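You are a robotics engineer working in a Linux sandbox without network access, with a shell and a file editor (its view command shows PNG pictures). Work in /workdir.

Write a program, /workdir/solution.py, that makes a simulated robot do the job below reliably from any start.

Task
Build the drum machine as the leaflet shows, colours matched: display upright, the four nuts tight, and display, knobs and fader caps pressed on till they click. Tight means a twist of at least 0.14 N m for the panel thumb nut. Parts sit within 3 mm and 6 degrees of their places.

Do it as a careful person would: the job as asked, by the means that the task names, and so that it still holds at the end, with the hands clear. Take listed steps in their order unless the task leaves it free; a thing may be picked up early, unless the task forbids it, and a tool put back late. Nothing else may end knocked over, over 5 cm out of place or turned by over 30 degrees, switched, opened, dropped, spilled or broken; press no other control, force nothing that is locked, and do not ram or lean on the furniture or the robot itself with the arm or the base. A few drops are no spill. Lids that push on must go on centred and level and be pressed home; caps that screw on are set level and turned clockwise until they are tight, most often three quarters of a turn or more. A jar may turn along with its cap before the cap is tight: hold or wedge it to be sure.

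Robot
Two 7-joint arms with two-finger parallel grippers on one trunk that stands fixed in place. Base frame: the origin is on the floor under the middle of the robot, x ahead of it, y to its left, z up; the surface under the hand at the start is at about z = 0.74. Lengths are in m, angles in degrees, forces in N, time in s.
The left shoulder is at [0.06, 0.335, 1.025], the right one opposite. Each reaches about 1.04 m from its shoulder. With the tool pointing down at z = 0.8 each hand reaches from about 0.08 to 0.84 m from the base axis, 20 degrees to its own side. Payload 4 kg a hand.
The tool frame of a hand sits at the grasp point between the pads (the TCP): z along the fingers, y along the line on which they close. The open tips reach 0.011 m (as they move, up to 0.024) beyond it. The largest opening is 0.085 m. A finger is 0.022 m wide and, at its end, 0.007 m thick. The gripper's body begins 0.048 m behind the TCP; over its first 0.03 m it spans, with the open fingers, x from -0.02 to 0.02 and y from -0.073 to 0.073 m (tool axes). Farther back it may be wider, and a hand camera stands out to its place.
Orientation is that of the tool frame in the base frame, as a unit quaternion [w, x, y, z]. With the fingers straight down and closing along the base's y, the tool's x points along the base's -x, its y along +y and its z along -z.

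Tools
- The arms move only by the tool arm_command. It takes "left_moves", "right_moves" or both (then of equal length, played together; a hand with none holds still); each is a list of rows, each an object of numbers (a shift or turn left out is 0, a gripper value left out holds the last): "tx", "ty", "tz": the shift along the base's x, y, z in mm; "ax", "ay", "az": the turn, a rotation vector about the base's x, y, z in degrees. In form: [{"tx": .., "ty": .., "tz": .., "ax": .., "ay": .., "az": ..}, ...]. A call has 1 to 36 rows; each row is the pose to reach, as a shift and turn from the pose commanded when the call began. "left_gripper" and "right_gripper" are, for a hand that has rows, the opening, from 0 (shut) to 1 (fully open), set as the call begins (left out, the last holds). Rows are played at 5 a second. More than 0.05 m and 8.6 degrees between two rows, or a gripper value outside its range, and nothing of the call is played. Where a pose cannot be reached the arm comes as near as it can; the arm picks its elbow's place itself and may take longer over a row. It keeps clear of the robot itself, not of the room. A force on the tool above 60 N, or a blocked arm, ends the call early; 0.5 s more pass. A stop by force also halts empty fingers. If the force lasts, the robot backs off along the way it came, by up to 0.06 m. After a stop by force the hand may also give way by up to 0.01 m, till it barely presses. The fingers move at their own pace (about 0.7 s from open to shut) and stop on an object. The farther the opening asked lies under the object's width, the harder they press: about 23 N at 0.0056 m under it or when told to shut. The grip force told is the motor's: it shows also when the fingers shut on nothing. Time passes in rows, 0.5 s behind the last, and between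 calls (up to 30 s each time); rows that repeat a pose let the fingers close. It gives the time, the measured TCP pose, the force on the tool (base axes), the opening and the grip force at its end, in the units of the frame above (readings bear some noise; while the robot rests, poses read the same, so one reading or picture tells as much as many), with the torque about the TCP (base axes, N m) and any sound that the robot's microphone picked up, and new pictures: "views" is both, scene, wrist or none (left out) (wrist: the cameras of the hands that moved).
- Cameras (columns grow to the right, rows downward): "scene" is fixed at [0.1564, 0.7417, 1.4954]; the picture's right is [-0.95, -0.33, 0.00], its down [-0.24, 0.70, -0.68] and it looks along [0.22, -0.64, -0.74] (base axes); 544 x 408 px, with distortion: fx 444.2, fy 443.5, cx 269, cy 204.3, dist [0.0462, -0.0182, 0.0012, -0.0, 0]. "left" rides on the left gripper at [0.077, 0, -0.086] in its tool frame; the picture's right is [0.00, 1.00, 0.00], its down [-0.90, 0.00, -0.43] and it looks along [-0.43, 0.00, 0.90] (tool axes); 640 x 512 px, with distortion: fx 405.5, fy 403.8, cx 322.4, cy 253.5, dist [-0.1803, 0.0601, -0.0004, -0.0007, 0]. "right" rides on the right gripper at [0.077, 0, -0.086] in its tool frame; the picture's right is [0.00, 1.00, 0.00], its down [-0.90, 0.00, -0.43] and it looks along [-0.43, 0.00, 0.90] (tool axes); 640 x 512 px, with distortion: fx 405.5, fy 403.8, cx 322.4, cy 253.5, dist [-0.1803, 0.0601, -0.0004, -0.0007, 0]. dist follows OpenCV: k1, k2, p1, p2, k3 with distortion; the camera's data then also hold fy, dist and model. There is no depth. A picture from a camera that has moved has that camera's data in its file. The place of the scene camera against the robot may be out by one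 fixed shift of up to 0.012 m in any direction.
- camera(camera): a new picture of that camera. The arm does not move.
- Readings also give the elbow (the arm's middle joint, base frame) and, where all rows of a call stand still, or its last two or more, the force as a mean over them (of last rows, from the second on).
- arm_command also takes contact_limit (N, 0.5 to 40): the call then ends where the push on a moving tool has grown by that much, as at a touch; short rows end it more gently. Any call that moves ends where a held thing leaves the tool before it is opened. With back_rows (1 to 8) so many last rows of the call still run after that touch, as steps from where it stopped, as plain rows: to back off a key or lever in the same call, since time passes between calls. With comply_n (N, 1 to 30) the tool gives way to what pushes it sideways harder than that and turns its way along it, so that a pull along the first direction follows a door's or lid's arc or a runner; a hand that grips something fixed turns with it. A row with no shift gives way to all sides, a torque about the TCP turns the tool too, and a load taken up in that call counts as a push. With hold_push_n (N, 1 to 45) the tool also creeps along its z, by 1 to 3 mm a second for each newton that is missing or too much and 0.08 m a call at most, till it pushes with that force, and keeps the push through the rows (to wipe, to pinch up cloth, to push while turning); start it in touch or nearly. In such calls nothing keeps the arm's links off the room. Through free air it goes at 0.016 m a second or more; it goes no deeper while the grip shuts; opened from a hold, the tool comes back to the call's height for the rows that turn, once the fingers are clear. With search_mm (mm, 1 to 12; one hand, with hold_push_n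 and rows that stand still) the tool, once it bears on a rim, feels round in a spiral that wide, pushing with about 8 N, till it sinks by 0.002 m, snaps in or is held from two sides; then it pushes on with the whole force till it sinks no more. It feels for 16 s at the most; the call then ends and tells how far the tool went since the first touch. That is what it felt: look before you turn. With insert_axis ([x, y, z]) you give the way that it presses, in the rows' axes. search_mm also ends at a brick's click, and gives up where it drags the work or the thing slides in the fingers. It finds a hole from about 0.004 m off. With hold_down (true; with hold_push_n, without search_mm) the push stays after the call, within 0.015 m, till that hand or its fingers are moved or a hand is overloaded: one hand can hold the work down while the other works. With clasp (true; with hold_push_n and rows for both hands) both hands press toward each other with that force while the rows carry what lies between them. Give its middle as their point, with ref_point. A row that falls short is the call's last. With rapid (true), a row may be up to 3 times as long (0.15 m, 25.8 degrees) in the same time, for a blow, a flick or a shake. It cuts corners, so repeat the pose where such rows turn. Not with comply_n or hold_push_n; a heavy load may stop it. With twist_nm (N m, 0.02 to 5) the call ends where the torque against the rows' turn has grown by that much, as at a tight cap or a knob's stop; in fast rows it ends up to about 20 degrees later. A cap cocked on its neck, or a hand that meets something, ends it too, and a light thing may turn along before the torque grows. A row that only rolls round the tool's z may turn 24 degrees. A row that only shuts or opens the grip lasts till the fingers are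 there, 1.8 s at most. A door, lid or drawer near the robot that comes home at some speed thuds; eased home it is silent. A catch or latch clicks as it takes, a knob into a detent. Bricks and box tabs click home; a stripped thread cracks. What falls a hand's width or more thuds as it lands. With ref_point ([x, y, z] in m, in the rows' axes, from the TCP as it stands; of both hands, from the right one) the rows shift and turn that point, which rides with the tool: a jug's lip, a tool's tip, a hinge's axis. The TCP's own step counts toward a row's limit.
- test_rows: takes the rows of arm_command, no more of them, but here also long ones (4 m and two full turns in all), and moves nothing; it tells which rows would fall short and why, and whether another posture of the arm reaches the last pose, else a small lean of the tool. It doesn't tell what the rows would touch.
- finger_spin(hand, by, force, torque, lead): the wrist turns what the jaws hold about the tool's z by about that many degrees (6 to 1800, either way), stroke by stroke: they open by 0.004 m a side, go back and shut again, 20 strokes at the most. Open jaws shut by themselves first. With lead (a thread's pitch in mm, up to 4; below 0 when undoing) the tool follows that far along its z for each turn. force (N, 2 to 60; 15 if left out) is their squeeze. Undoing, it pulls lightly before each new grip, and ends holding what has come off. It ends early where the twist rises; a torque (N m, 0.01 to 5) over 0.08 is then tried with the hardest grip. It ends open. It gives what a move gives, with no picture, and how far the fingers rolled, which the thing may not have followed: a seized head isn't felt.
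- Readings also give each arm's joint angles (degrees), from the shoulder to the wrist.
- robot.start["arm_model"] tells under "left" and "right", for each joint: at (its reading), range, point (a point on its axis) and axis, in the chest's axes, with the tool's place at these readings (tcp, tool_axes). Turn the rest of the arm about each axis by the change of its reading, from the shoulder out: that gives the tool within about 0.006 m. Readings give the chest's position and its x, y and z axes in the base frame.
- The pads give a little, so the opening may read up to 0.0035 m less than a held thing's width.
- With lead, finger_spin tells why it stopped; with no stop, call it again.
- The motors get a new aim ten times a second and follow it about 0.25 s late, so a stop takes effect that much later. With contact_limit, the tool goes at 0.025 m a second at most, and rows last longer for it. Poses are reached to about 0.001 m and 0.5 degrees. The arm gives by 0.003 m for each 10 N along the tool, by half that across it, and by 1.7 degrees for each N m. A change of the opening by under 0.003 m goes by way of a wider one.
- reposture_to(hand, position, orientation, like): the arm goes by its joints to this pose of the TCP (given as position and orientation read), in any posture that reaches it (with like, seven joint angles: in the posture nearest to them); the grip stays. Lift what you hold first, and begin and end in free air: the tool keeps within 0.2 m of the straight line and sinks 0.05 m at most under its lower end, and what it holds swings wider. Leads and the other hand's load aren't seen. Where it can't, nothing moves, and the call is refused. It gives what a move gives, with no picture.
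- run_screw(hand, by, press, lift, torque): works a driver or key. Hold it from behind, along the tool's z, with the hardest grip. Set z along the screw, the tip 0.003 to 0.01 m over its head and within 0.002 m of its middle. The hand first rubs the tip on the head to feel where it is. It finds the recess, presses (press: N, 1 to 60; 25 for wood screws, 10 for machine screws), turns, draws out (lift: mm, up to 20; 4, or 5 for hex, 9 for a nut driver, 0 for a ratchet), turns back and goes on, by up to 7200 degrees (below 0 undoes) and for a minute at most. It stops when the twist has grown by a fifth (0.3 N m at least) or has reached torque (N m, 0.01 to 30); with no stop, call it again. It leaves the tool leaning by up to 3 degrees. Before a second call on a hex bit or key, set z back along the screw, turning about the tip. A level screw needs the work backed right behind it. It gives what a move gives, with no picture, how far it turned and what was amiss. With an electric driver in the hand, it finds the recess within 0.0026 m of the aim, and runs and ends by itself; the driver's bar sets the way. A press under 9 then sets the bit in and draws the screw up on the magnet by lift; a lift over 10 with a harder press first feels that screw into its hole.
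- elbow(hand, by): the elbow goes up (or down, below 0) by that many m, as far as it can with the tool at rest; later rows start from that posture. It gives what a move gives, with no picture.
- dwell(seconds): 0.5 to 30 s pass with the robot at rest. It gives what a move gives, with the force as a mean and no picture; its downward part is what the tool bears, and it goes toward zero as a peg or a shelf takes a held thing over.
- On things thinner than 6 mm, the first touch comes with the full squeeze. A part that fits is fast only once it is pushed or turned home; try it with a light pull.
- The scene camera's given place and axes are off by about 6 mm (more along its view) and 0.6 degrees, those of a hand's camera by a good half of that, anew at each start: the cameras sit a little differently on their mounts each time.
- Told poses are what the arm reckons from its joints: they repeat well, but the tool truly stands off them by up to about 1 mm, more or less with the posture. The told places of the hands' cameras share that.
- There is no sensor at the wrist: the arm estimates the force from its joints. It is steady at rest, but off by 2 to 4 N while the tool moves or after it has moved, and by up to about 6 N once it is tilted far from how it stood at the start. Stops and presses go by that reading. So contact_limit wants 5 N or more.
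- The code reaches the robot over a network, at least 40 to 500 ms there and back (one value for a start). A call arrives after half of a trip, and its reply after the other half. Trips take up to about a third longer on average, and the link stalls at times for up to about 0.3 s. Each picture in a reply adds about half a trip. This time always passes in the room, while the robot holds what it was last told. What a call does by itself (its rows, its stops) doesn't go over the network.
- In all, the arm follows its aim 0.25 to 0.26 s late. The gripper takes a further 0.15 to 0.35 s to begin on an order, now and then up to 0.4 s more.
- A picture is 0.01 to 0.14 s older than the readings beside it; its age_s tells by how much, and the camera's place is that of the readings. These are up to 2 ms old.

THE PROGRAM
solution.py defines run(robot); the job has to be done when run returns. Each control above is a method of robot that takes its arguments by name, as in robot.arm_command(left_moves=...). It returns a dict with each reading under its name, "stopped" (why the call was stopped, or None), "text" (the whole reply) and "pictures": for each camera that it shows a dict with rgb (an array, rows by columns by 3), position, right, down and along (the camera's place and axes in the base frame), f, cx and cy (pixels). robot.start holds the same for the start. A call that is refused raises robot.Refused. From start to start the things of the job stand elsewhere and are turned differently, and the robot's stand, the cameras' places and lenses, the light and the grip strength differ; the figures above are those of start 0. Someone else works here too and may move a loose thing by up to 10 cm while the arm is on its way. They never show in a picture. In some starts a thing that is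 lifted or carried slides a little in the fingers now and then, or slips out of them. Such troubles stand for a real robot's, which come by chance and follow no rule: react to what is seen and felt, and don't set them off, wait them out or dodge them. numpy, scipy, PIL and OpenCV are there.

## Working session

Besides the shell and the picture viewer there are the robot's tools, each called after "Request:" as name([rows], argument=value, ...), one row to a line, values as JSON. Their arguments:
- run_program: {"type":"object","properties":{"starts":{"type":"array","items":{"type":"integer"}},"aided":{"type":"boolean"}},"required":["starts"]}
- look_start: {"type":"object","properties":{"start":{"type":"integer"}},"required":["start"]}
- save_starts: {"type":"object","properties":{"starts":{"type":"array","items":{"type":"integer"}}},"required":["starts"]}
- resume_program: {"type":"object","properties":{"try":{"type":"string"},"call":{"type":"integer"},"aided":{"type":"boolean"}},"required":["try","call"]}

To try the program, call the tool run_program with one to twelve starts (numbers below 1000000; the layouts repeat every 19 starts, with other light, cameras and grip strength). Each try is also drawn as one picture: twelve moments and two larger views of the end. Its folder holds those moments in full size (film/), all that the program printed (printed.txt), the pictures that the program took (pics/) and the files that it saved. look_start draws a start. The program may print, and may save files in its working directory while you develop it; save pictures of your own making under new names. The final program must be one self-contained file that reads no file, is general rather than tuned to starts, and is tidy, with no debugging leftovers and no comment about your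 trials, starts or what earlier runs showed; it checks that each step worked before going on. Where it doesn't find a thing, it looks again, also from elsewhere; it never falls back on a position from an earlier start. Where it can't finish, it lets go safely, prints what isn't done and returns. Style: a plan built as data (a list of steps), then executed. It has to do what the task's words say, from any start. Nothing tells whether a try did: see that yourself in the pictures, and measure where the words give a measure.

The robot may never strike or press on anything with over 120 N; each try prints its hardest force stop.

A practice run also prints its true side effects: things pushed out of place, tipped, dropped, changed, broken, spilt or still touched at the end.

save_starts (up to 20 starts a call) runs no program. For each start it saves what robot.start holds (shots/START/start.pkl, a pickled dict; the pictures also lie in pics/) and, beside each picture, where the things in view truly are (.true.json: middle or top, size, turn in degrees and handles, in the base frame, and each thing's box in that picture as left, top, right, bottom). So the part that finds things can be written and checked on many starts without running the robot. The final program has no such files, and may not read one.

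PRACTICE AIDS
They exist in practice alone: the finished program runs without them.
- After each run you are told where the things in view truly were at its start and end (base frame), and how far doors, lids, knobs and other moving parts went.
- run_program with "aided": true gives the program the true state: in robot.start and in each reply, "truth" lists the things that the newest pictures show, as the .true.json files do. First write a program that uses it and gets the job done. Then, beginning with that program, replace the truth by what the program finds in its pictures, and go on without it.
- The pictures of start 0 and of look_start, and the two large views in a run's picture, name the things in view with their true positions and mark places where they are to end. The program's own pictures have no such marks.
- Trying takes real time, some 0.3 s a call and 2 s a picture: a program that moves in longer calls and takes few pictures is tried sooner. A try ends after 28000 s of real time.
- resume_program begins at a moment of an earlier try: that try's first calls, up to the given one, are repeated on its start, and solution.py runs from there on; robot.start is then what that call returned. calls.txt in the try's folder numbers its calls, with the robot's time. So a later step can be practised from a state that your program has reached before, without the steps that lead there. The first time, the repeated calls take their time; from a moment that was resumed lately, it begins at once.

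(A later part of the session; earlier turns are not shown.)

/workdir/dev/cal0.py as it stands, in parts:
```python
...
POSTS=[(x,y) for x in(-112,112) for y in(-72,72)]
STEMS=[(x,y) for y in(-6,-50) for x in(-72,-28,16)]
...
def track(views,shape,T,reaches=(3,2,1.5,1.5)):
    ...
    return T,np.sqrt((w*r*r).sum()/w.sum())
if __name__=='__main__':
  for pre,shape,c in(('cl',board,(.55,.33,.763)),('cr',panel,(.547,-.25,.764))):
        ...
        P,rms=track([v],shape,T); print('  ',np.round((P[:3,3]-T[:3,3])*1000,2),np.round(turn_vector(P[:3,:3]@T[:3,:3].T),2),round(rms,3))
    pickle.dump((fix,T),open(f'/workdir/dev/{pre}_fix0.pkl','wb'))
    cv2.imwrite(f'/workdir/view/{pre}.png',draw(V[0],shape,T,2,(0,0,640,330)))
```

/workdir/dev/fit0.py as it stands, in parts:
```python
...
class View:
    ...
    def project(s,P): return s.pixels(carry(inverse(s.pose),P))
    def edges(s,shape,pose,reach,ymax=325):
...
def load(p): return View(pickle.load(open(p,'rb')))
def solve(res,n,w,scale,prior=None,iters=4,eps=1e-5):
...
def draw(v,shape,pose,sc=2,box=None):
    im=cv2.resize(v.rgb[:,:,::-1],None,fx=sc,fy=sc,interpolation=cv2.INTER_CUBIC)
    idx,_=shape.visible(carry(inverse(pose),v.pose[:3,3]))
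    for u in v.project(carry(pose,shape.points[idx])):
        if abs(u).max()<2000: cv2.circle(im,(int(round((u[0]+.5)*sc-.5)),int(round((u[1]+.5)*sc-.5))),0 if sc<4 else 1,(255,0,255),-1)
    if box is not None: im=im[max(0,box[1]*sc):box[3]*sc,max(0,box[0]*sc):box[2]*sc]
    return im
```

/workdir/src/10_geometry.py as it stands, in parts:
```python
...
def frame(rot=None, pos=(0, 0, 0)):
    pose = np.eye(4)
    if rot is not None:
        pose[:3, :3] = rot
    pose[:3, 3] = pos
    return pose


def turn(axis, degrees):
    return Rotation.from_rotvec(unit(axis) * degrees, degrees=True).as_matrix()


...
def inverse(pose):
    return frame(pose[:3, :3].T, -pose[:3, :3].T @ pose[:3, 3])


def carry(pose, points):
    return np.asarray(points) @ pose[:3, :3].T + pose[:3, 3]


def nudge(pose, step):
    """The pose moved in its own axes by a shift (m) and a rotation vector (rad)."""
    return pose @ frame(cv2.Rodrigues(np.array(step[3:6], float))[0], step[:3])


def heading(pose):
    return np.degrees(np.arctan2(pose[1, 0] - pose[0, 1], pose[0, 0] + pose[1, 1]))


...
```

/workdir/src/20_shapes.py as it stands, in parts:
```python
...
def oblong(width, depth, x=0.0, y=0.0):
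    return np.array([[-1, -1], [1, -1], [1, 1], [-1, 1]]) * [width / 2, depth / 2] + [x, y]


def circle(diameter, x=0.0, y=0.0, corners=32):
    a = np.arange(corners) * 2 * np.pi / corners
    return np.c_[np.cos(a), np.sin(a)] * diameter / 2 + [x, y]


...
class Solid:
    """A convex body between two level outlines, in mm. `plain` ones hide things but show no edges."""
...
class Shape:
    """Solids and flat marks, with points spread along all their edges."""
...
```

View /workdir/view/a.png

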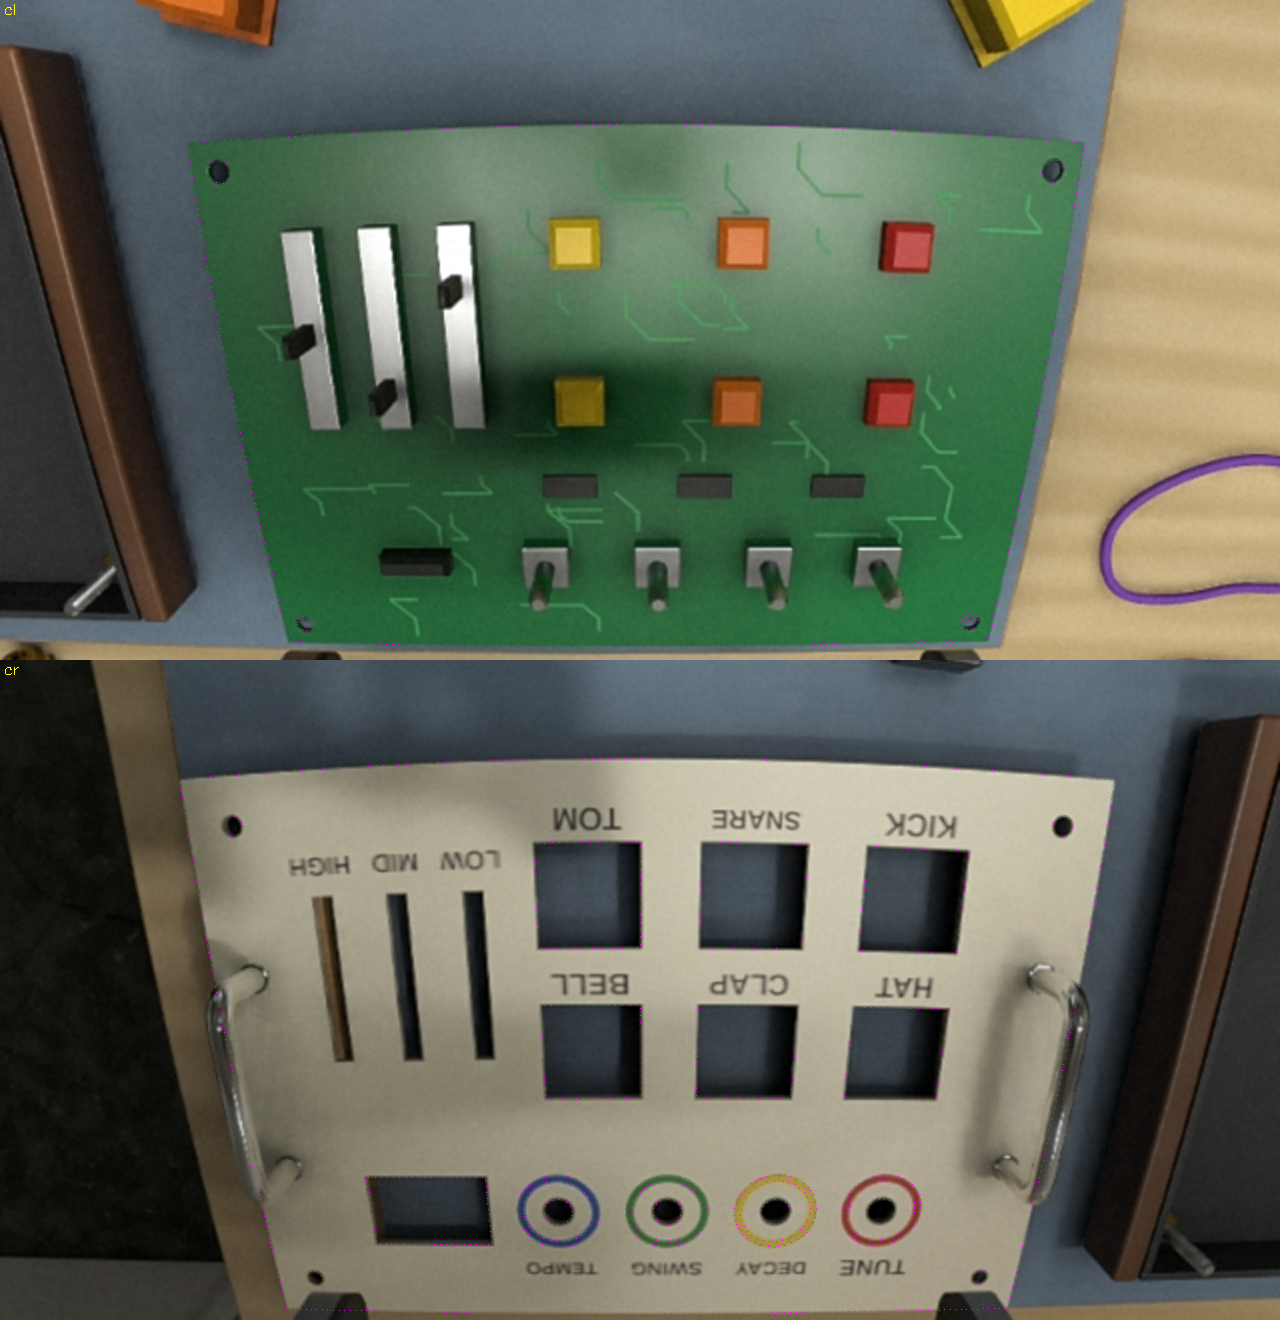

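```bash
cd /workdir; cat > dev/dims.py <<'E'
src=open('/workdir/dev/cal0.py').read(); exec(src[:src.index("if __name__")])
def fitdims(views,build,P,T,freepose=(),reaches=(3,2,1.5,1.5,1.2),poses=None,ymax=325):
    P=dict(P); keys=list(P)
    for reach in reaches:
        sh=build(**P); obs=[v.edges(sh,T,reach,ymax) for v in views]; w=np.concatenate([o[3] for o in obs])
        def res(x):
            s=build(**{k:P[k]+x[i]*10 for i,k in enumerate(keys)})
            st=np.zeros(6); st[list(freepose)]=x[len(keys):]; Q=nudge(T,st)
            assert len(s.points)==len(sh.points)
            return np.concatenate([((v.project(carry(Q,s.points[i]))-e)*n).sum(1) for v,(i,e,n,w) in zip(views,obs)])
        n=len(keys)+len(freepose)
        x,r,H=solve(res,n,w,reach/3,(np.r_[[100.]*len(keys),[0]*len(freepose)],np.zeros(n)),eps=1e-6)
        for i,k in enumerate(keys): P[k]+=x[i]*10
        st=np.zeros(6); st[list(freepose)]=x[len(keys):]; T=nudge(T,st)
    sd=np.sqrt(np.diag(np.linalg.inv(H+1e-6*np.eye(n))))*10*.3
    print(', '.join(f'{k}={v:.2f}'+('?' if sd[i]>.15 else '') for i,(k,v) in enumerate(P.items())),'| rms',np.sqrt((w*r*r).sum()/w.sum()).round(3),np.round(T[:3,3],4),round(heading(T),1))
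    return P,T
def views(pre,names,shape=None):
    fix,T=pickle.load(open(f'/workdir/dev/{pre}_fix0.pkl','rb')); V=[]
    for n in names:
        v=load(f'/workdir/runs/{n}.pkl'); v.fix=fix
        if shape is not None:
            P,_=track([v],shape,T); v.told=T@inverse(P)@v.told
        V.append(v)
    return V,T
E
cat > dev/dims1.py <<'E'
exec(open('/workdir/dev/dims.py').read())
V,T=views('cl',[f'005_start0/cl{i}' for i in range(9)]+[f'004_start0/board{i}' for i in('0','1','2','5','low0','low1','low2')],board)
S=1.013
def b(w,d,t,h): return Shape([Solid(oblong(w,d),-t,0)],[(circle(h,x,y),0,1) for x,y in POSTS],3.07)
fitdims(V,b,dict(w=240,d=160,t=1.6,h=6),T)
def b(w,w2,h1,h2,dx,dy): return Shape([s for x,y in STEMS for s in(Solid(oblong(w,w,x+dx,y+dy),0,h1),Solid(oblong(w,w,x+dx,y+dy),h1,h2,oblong(w2,w2,x+dx,y+dy)))],[],2.07)
Ps,_=fitdims(V,b,dict(w=13,w2=9,h1=4.5,h2=7,dx=0,dy=0),T); sh=b(**Ps).solids
def b(w,h1,d,h2,h3,d2,dx,dy): return Shape([s for x in(-74,-40,-6,28) for s in(Solid(oblong(w,w,x+dx,46+dy),0,h1),Solid(circle(d,x+dx,46+dy),h1,h2),Solid(circle(d,x+dx,46+dy),h2,h3,circle(d2,x+dx,46+dy)))],[],S)
Ps,_=fitdims(V,b,dict(w=14,h1=6.5,d=6,h2=26,h3=28,d2=4,dx=0,dy=0),T); sh+=b(**Ps).solids
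def b(w,d,h,x,y): return Shape([Solid(oblong(w,d,x,y),0,h)],[],S)
Ps,_=fitdims(V,b,dict(w=22,d=6,h=7,x=69,y=46),T); sh+=b(**Ps).solids
for x,y in((47,-42),(68,-14),(89,-30)):
    def b(w,d,h,x,y,lw,ld,lh,ly): return Shape([Solid(oblong(w,d,x,y),0,h),Solid(oblong(lw,ld,x,ly),h,lh)],[],S)
    Ps,_=fitdims(V,b,dict(w=9,d=56,h=7,x=x,y=-28,lw=2.5,ld=6,lh=24,ly=y),T); sh+=b(**Ps).solids
for x in(-60,-20,20):
    def b(w,d,h,x,y): return Shape([Solid(oblong(w,d,x,y),0,h)],[],S)
    Ps,_=fitdims(V,b,dict(w=16,d=7,h=1.5,x=x,y=21),T); sh+=b(**Ps).solids
sh=Shape(sh,[],S)
cv2.imwrite('/workdir/view/a.png',np.vstack([draw(V[-2],sh,T,3,(220,100,640,340)),draw(V[-1],sh,T,3,(120,30,540,250))]))
V,T=views('cr',[f'005_start0/cr{i}' for i in range(9)]+[f'004_start0/panel{i}' for i in range(4)],panel)
def b(w,d,h,win,dw,dd,dx,dy,h2,r1,r2,sw,sl,sy,x1,x2,x3): return Shape([Solid(oblong(w,d),-.01,0)],[(circle(h,x,y),0,1) for x,y in POSTS]+[(oblong(win,win,x,y),0,1) for x,y in STEMS]+[(oblong(dw,dd,dx,dy),0,1)]+[(circle(d,x,46),0,1) for x in(-74,-40,-6,28) for d in(h2,r1,r2)]+[(oblong(sw,sl,x,sy),0,1) for x in(x1,x2,x3)],2.07)
fitdims(V,b,dict(w=250,d=170,h=5.6,win=28,dw=38,dd=24,dx=69,dy=46,h2=9,r1=22,r2=26,sw=5,sl=48,sy=-28,x1=47,x2=68,x3=89),T)
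E
python3 dev/dims1.py
```

```text
w=240.02, d=159.95, t=2.29, h=5.95 | rms 0.226 [0.5506 0.3299 0.763 ] -90.0
w=13.00, w2=9.25, h1=5.06, h2=8.36, dx=-0.03, dy=-0.04 | rms 0.445 [0.5506 0.3299 0.763 ] -90.0
w=13.68, h1=6.68, d=5.68, h2=23.72, h3=27.62, d2=3.68, dx=-0.06, dy=0.09 | rms 0.467 [0.5506 0.3299 0.763 ] -90.0
w=21.83, d=6.81, h=5.68, x=69.10, y=46.17 | rms 0.384 [0.5506 0.3299 0.763 ] -90.0
w=8.82, d=55.74, h=7.56, x=47.02, y=-27.96, lw=2.85, ld=5.75, lh=22.83, ly=-40.07 | rms 0.484 [0.5506 0.3299 0.763 ] -90.0
w=8.67, d=55.68, h=7.84, x=67.96, y=-28.00, lw=2.79, ld=5.83, lh=23.37, ly=-12.01 | rms 0.389 [0.5506 0.3299 0.763 ] -90.0
w=8.76, d=55.67, h=7.70, x=89.03, y=-27.93, lw=2.72, ld=5.89, lh=23.23, ly=-28.00 | rms 0.447 [0.5506 0.3299 0.763 ] -90.0
w=15.83, d=7.03, h=1.96, x=-60.10, y=21.05 | rms 0.45 [0.5506 0.3299 0.763 ] -90.0
w=16.21, d=7.07, h=1.88, x=-19.95, y=21.09 | rms 0.446 [0.5506 0.3299 0.763 ] -90.0
w=16.29, d=7.08, h=1.82, x=19.96, y=21.13 | rms 0.406 [0.5506 0.3299 0.763 ] -90.0
w=250.07, d=170.06, h=5.12, win=28.09, dw=38.36, dd=24.47, dx=68.95, dy=45.91, h2=9.06, r1=21.15, r2=25.83, sw=5.45, sl=47.51, sy=-28.00, x1=46.95, x2=67.92, x3=88.97 | rms 0.244 [ 0.5472 -0.2494  0.7647] -90.0<string>:30: RuntimeWarning: invalid value encountered in scalar divide
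```

View /workdir/view/a.png

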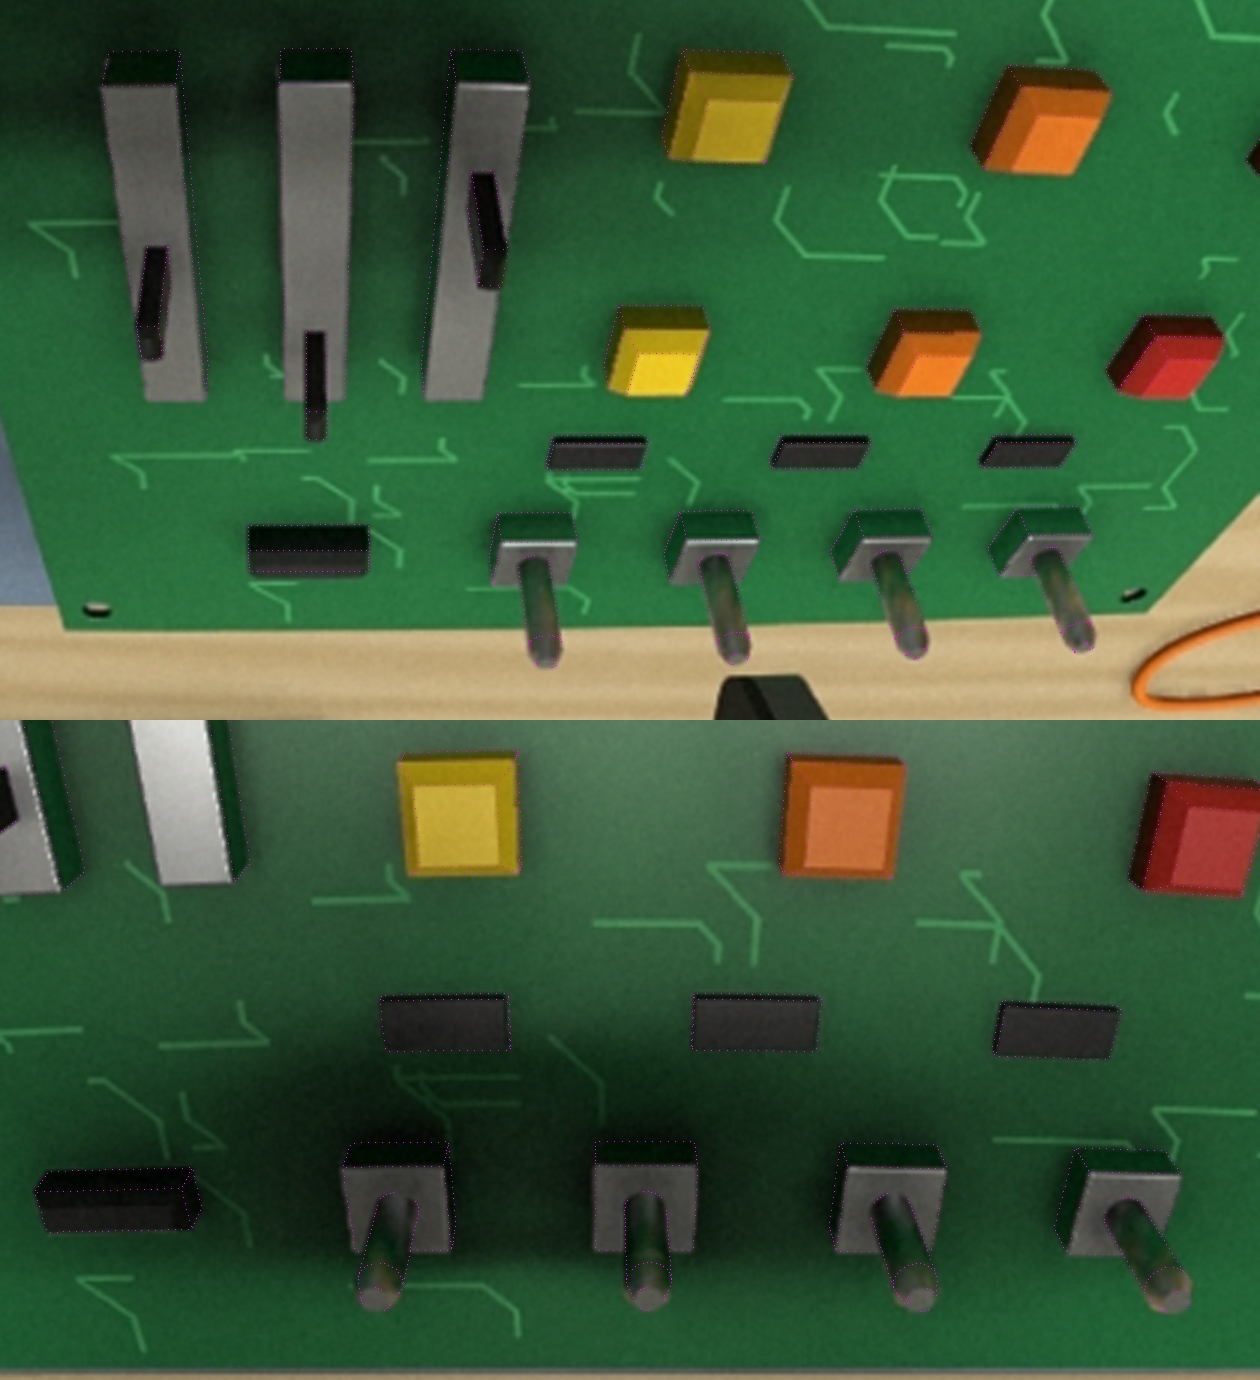

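```bash
cd /workdir; cat > dev/dims2.py <<'E'
exec(open('/workdir/dev/dims.py').read())
S=0.713
V,_=views('cl',[f'004_start0/case{i}' for i in range(4)]+['004_start0/post'])
T=frame(turn(Z,-90),(.5305,.04,.749))
def b(w,d,cw,ch,wh,wt,d2): return Shape([Solid(oblong(cw,d,s*(w-cw)/2,0),0,ch) for s in(-1,1)]+[Solid(oblong(w-2*cw-.1,wt,0,s*(d2-wt)/2),0,wh) for s in(-1,1)],[],2.07)
Ps,T=fitdims(V,b,dict(w=270,d=172,cw=10,ch=24,wh=22,wt=3,d2=170),T,(0,1,5),(6,4,3,2,1.5,1.5)); sh=b(**Ps).solids
def b(hd,h0,h1,d,h2,h3,d2): return Shape([s for x,y in POSTS for s in(Solid(circle(hd,x,y,6),h0,h1),Solid(circle(d,x,y),h1,h2),Solid(circle(d,x,y),h2,h3,circle(d2,x,y)))],[],S)
Ps,T=fitdims(V,b,dict(hd=11.5,h0=3,h1=8,d=4.5,h2=38,h3=40,d2=3),T,(0,1,5)); sh+=b(**Ps).solids
sh=Shape(sh,[],S)
ims=[draw(V[4],sh,T,3,(220,100,420,380)),draw(V[0],sh,T,3,(400,20,620,300))]
top=np.hstack(ims)
V,_=views('cl',['004_start0/pad','004_start0/post','004_start0/case0','004_start0/case3','004_start0/boardlow0'])
def b(f,fh,w,h1,w2,h2): return Shape([Solid(oblong(f,f),0,fh),Solid(oblong(w,w),fh,h1),Solid(oblong(w,w),h1,h2,oblong(w2,w2))],[],S)
Ps,T=fitdims(V,b,dict(f=31,fh=2,w=26,h1=17,w2=22,h2=21),frame(turn(Z,-16),(.427,.221,.749)),(0,1,5),(5,4,3,2,1.5,1.5)); ims=[draw(V[0],b(**Ps),T,4,(265,110,375,230))]
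V,_=views('cl',['004_start0/disp','004_start0/disp2'])
def b(w,d,h,bw,bd,by): return Shape([Solid(oblong(w,d),0,h)],[(oblong(bw,bd,0,by),h,1)],S)
Ps,T=fitdims(V,b,dict(w=36,d=22,h=17.5,bw=30,bd=2.4,by=-8.3),frame(turn(Z,-174),(.322,.084,.749)),(0,1,5),(5,4,3,2,1.5,1.5)); ims+=[draw(V[1],b(**Ps),T,4,(265,110,375,230))]
V,_=views('cl',['004_start0/nutside','004_start0/case0','004_start0/board1'])
def b(d,h,cd,ch): return Shape([Solid(circle(cd),0,ch),Solid(circle(d),ch,h)],[],S)
Ps,T=fitdims(V,b,dict(d=20,h=13,cd=12,ch=4),frame(turn(Y,90),(.651,.084,.7497)),(0,1,2,3),(5,4,3,2,1.5,1.5)); ims+=[draw(V[0],b(**Ps),T,4,(265,110,375,230))]
mid=np.hstack(ims)
V,_=views('cr',['004_start0/knobs','004_start0/fader','004_start0/fader2','004_start0/fader3','004_start0/panel2'])
def b(d,h1,d2,h): return Shape([Solid(circle(d),0,h1),Solid(circle(d2),h1,h)],[],S)
Ps,T=fitdims(V,b,dict(d=18,h1=17,d2=15.5,h=18),frame(None,(.395,-.158,.749)),(0,1),(5,4,3,2,1.5,1.5)); ims=[draw(V[0],b(**Ps),T,4,(60,30,170,150))]
def b(w,d,h,lw): return Shape([Solid(oblong(w,d),0,h)],[(oblong(w-.5,lw),h,1)],S)
Ps,T=fitdims(V,b,dict(w=12,d=19,h=15,lw=2),frame(turn(Z,176),(.43,-.175,.749)),(0,1,5),(5,4,3,2,1.5,1.5)); ims+=[draw(V[1],b(**Ps),T,4,(285,120,395,240)),draw(V[2],b(**Ps),T,4,(265,120,375,240))]
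bot=np.hstack(ims)
cv2.imwrite('/workdir/view/a.png',np.vstack([np.pad(top,((0,0),(0,60),(0,0))),mid,bot]))
E
python3 dev/dims2.py
```

```text
w=269.65, d=171.79, cw=9.21, ch=24.63, wh=22.20, wt=-0.03, d2=166.70 | rms 0.65 [0.5316 0.0397 0.749 ] -90.0
hd=11.22, h0=6.16, h1=6.33, d=5.28, h2=38.08, h3=39.74, d2=3.11 | rms 0.588 [0.5309 0.0401 0.749 ] -90.0
f=31.34, fh=2.44, w=25.87, h1=17.18, w2=22.39, h2=20.56 | rms 0.552 [0.4278 0.2213 0.749 ] -16.3
w=35.50, d=21.37, h=17.44, bw=30.21, bd=2.48, by=-8.04 | rms 0.404 [0.3223 0.0844 0.749 ] -173.8
d=19.26, h=12.51, cd=11.56, ch=3.92 | rms 0.596 [0.6509 0.0844 0.7503] 0.4
d=17.42, h1=16.86, d2=17.37, h=16.87 | rms 0.459 [ 0.3954 -0.1571  0.749 ] 0.0
w=11.48, d=19.52, h=15.05, lw=1.96 | rms 0.453 [ 0.4305 -0.1742  0.749 ] 175.8
```

View /workdir/view/a.png

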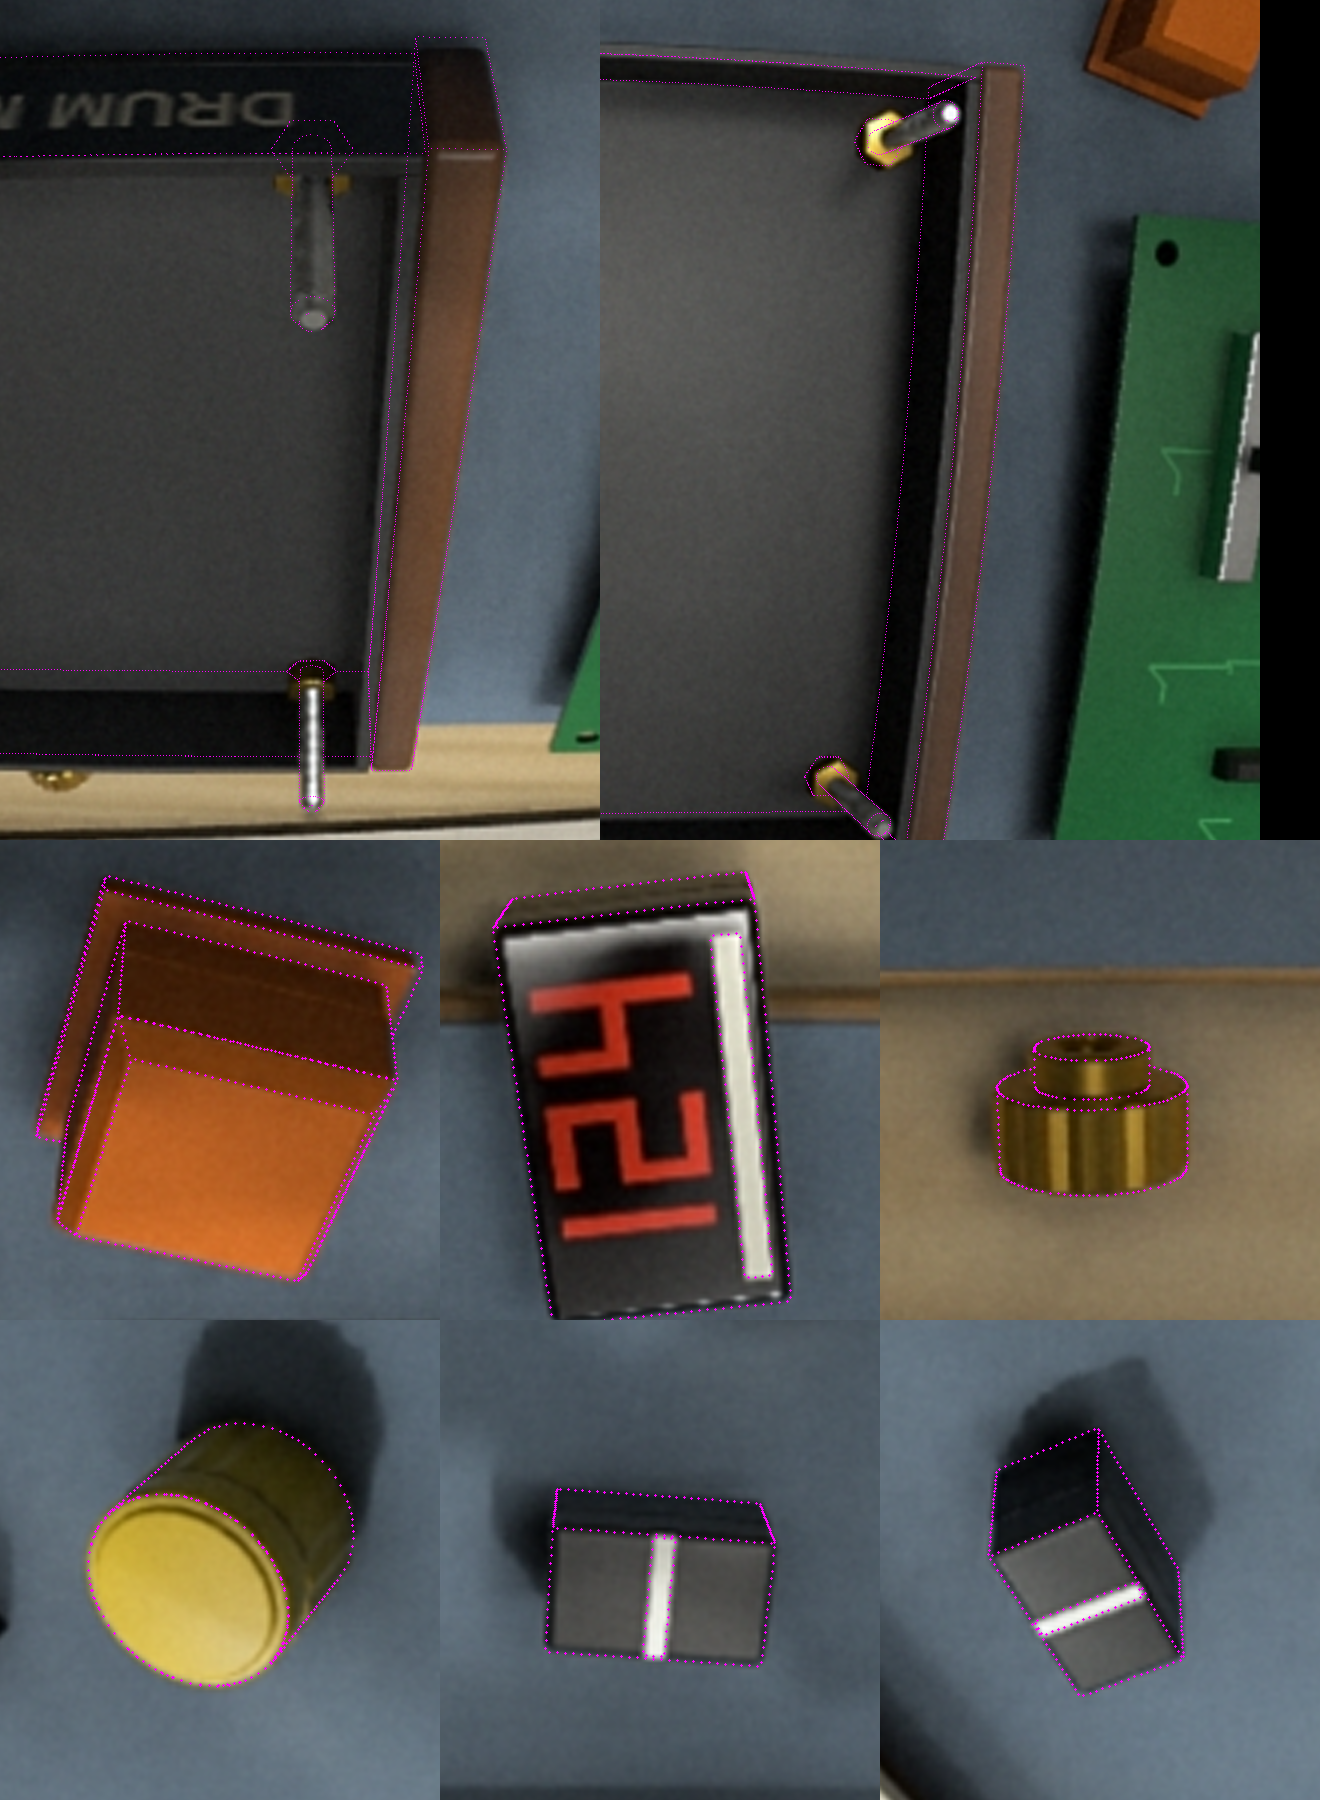

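```bash
cd /workdir; cat > dev/dims3.py <<'E'
exec(open('/workdir/dev/dims.py').read())
S=0.513
def toolpose(r,h):
    q=r[h+'_orientation']; return frame(Rotation.from_quat([*q[1:],q[0]]).as_matrix(),r[h+'_position'])
def mount(V,h):
    M=[inverse(toolpose(v.read,h))@v.told for v in V]
    return frame(Rotation.from_matrix([m[:3,:3] for m in M]).mean().as_matrix(),np.mean([m[:3,3] for m in M],0)),np.std([m[:3,3] for m in M],0)
ims=[]
def b(gap,t,w,tip,top,dy,dx,ch):
    return Shape([s for k in(-1,1) for s in (Solid(oblong(w,t,dx,dy+k*(gap+t)/2),top,tip-2.5),Solid(oblong(w,t,dx,dy+k*(gap+t)/2),tip-2.5,tip,oblong(w-2*ch,t,dx,dy+k*(gap+t)/2)))],[],S)
for pre,h,names in(('cl','left',['cl0','cl7']),('cr','right',['cr7','fr1','fr2','fr3','fr4','fr5','fr6'])):
    V,_=views(pre,[f'005_start0/{pre}{i}' for i in range(9)]); M,sd=mount(V,h)
    print(h,'told mount',np.round(M,4).tolist(),sd,'true',np.round((M@V[0].fix)[:3,3],4))
    for n in names:
        v=views(pre,['005_start0/'+n])[0][0]; v.told=M; g=v.read[h+'_grip_width']*1000; print(n,g,end=' ')
        tip=24-57.15*(1-np.sqrt(1-((g/2-6)/57.15)**2))
        bb=lambda gap,t,tip,dy:b(gap,t,22,tip,tip-37.5,dy,0,2)
        Ps,_=fitdims([v],bb,dict(gap=g+.1,t=6.5,tip=tip,dy=0),np.eye(4),(),(4,3,2,1.5,1.5),ymax=430)
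        if n in('cl7','fr3'): ims.append(draw(v,bb(**Ps),np.eye(4),3,(100,280,560,440)))
cv2.imwrite('/workdir/view/a.png',np.vstack(ims))
E
python3 dev/dims3.py
```

```text
left told mount [[-0.0015, -0.9028, -0.43, 0.0766], [1.0, -0.0009, -0.0016, -0.0003], [0.0011, -0.43, 0.9028, -0.0861], [0.0, 0.0, 0.0, 1.0]] [0.00051674 0.00030824 0.00019564] true [ 0.0781  0.0017 -0.0839]
cl0 85.3 gap=85.60, t=6.59, tip=11.23, dy=-0.29 | rms 0.592 [0. 0. 0.] 0.0
cl7 85.3 gap=85.65, t=6.56, tip=11.34, dy=-0.30 | rms 0.559 [0. 0. 0.] 0.0
right told mount [[-0.0014, -0.9026, -0.4305, 0.0773], [1.0, -0.0012, -0.0007, 0.0002], [0.0001, -0.4305, 0.9026, -0.0861], [0.0, 0.0, 0.0, 1.0]] [0.00047818 0.00084297 0.00025235] true [ 0.0762 -0.0006 -0.0863]
cr7 85.3 gap=85.78, t=6.65, tip=11.16, dy=0.30 | rms 0.626 [0. 0. 0.] 0.0
fr1 59.0 gap=59.61, t=6.66, tip=19.27, dy=0.28 | rms 0.622 [0. 0. 0.] 0.0
fr2 38.199999999999996 gap=38.50, t=6.67, tip=22.98, dy=0.29 | rms 0.664 [0. 0. 0.] 0.0
fr3 25.2 gap=25.30, t=6.72, tip=23.33, dy=0.28 | rms 0.542 [0. 0. 0.] 0.0
fr4 17.3 gap=17.25, t=6.70, tip=23.67, dy=0.28 | rms 0.396 [0. 0. 0.] 0.0
fr5 8.3 gap=8.51, t=6.64, tip=23.64, dy=0.25 | rms 0.385 [0. 0. 0.] 0.0
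fr6 0.0 gap=0.01, t=6.39, tip=23.21, dy=-0.34 | rms 0.312 [0. 0. 0.] 0.0
```

View /workdir/view/a.png

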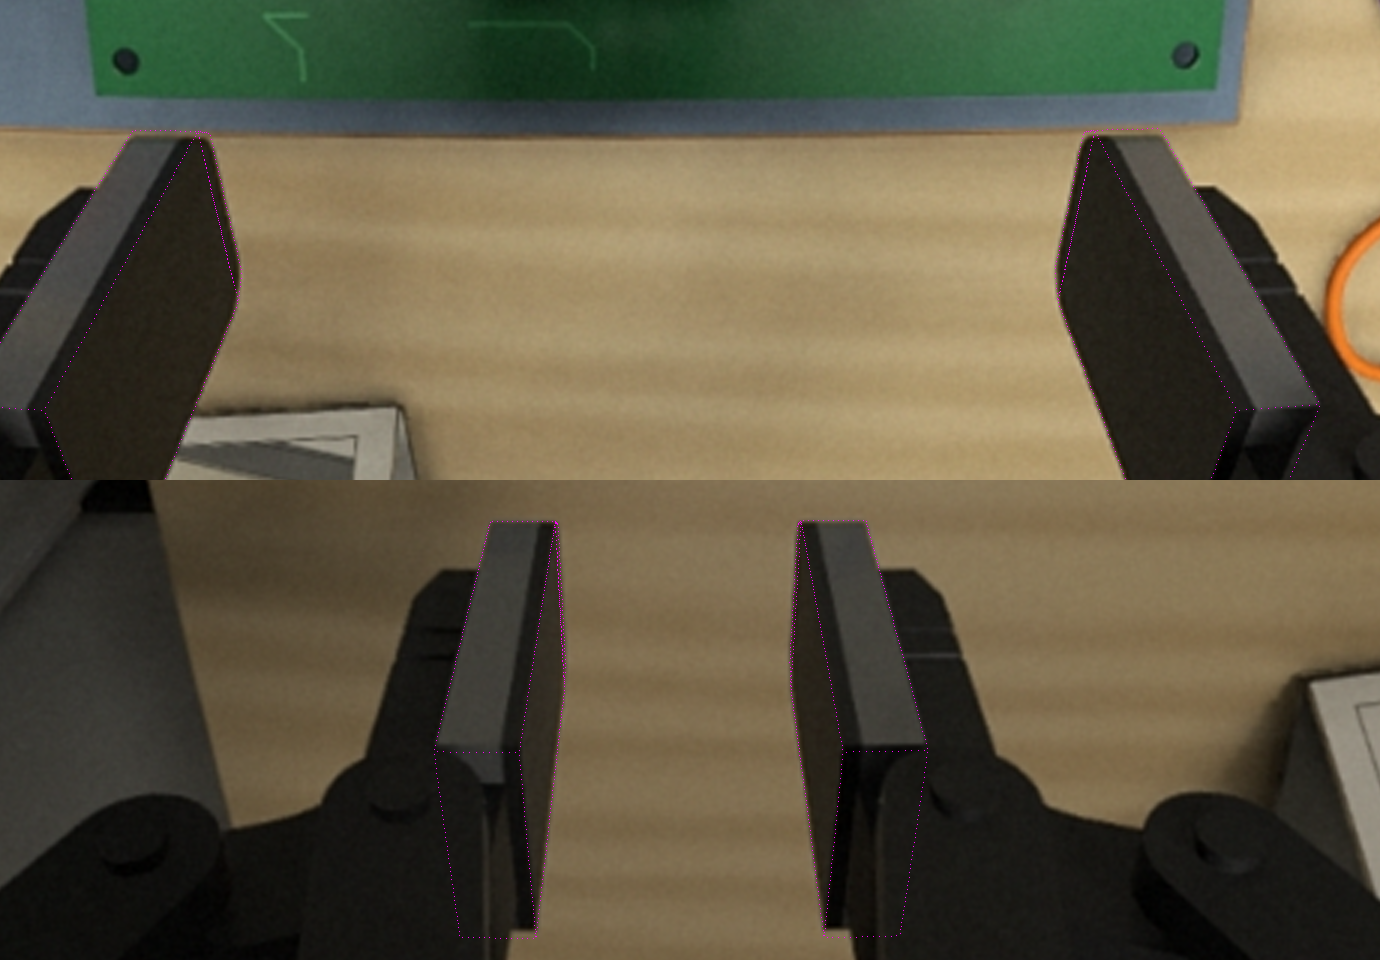

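```bash
cd /workdir; cat > dev/dims4.py <<'E'
exec(open('/workdir/dev/dims.py').read())
def toolpose(r,h):
    q=r[h+'_orientation']; return frame(Rotation.from_quat([*q[1:],q[0]]).as_matrix(),r[h+'_position'])
def rect(n,ax,off,s,w,z0,z1):
    v=views('cr',['005_start0/'+n])[0][0]; T=toolpose(v.read,'left')
    a=(np.arange(int(2*w*s))+.5)/s-w; z=z0+(np.arange(int((z1-z0)*s))+.5)/s
    A,Zz=np.meshgrid(a,z); P=np.zeros(A.shape+(3,)); P[...,ax]=A; P[...,1-ax]=off; P[...,2]=Zz
    uv=v.project(carry(T,P/1000)).astype(np.float32)
    im=cv2.remap(v.rgb,uv[...,0],uv[...,1],cv2.INTER_CUBIC)[:,:,::-1]
    im=(255*(im/255.)**.6).astype(np.uint8).copy()
    for x in range(-200,201,10):
        u=int((x+w)*s); cv2.line(im,(u,0),(u,im.shape[0]),(0,0,255) if x==0 else (150,150,255),1) if x%20==0 else None
        if x%20==0: cv2.putText(im,str(x),(u-12,12),0,0.4,(0,0,255),1)
        q=int((x-z0)*s); cv2.line(im,(0,q),(8,q),(0,0,255),1); cv2.putText(im,str(x),(10,q+4),0,0.4,(0,0,255),1)
    return im
cv2.imwrite('/workdir/view/a.png',np.hstack([rect('g4',1,-8,4,80,-150,35),rect('g1',0,-8,4,105,-150,35)]))
E
python3 dev/dims4.py
```

```text
(no output)
```

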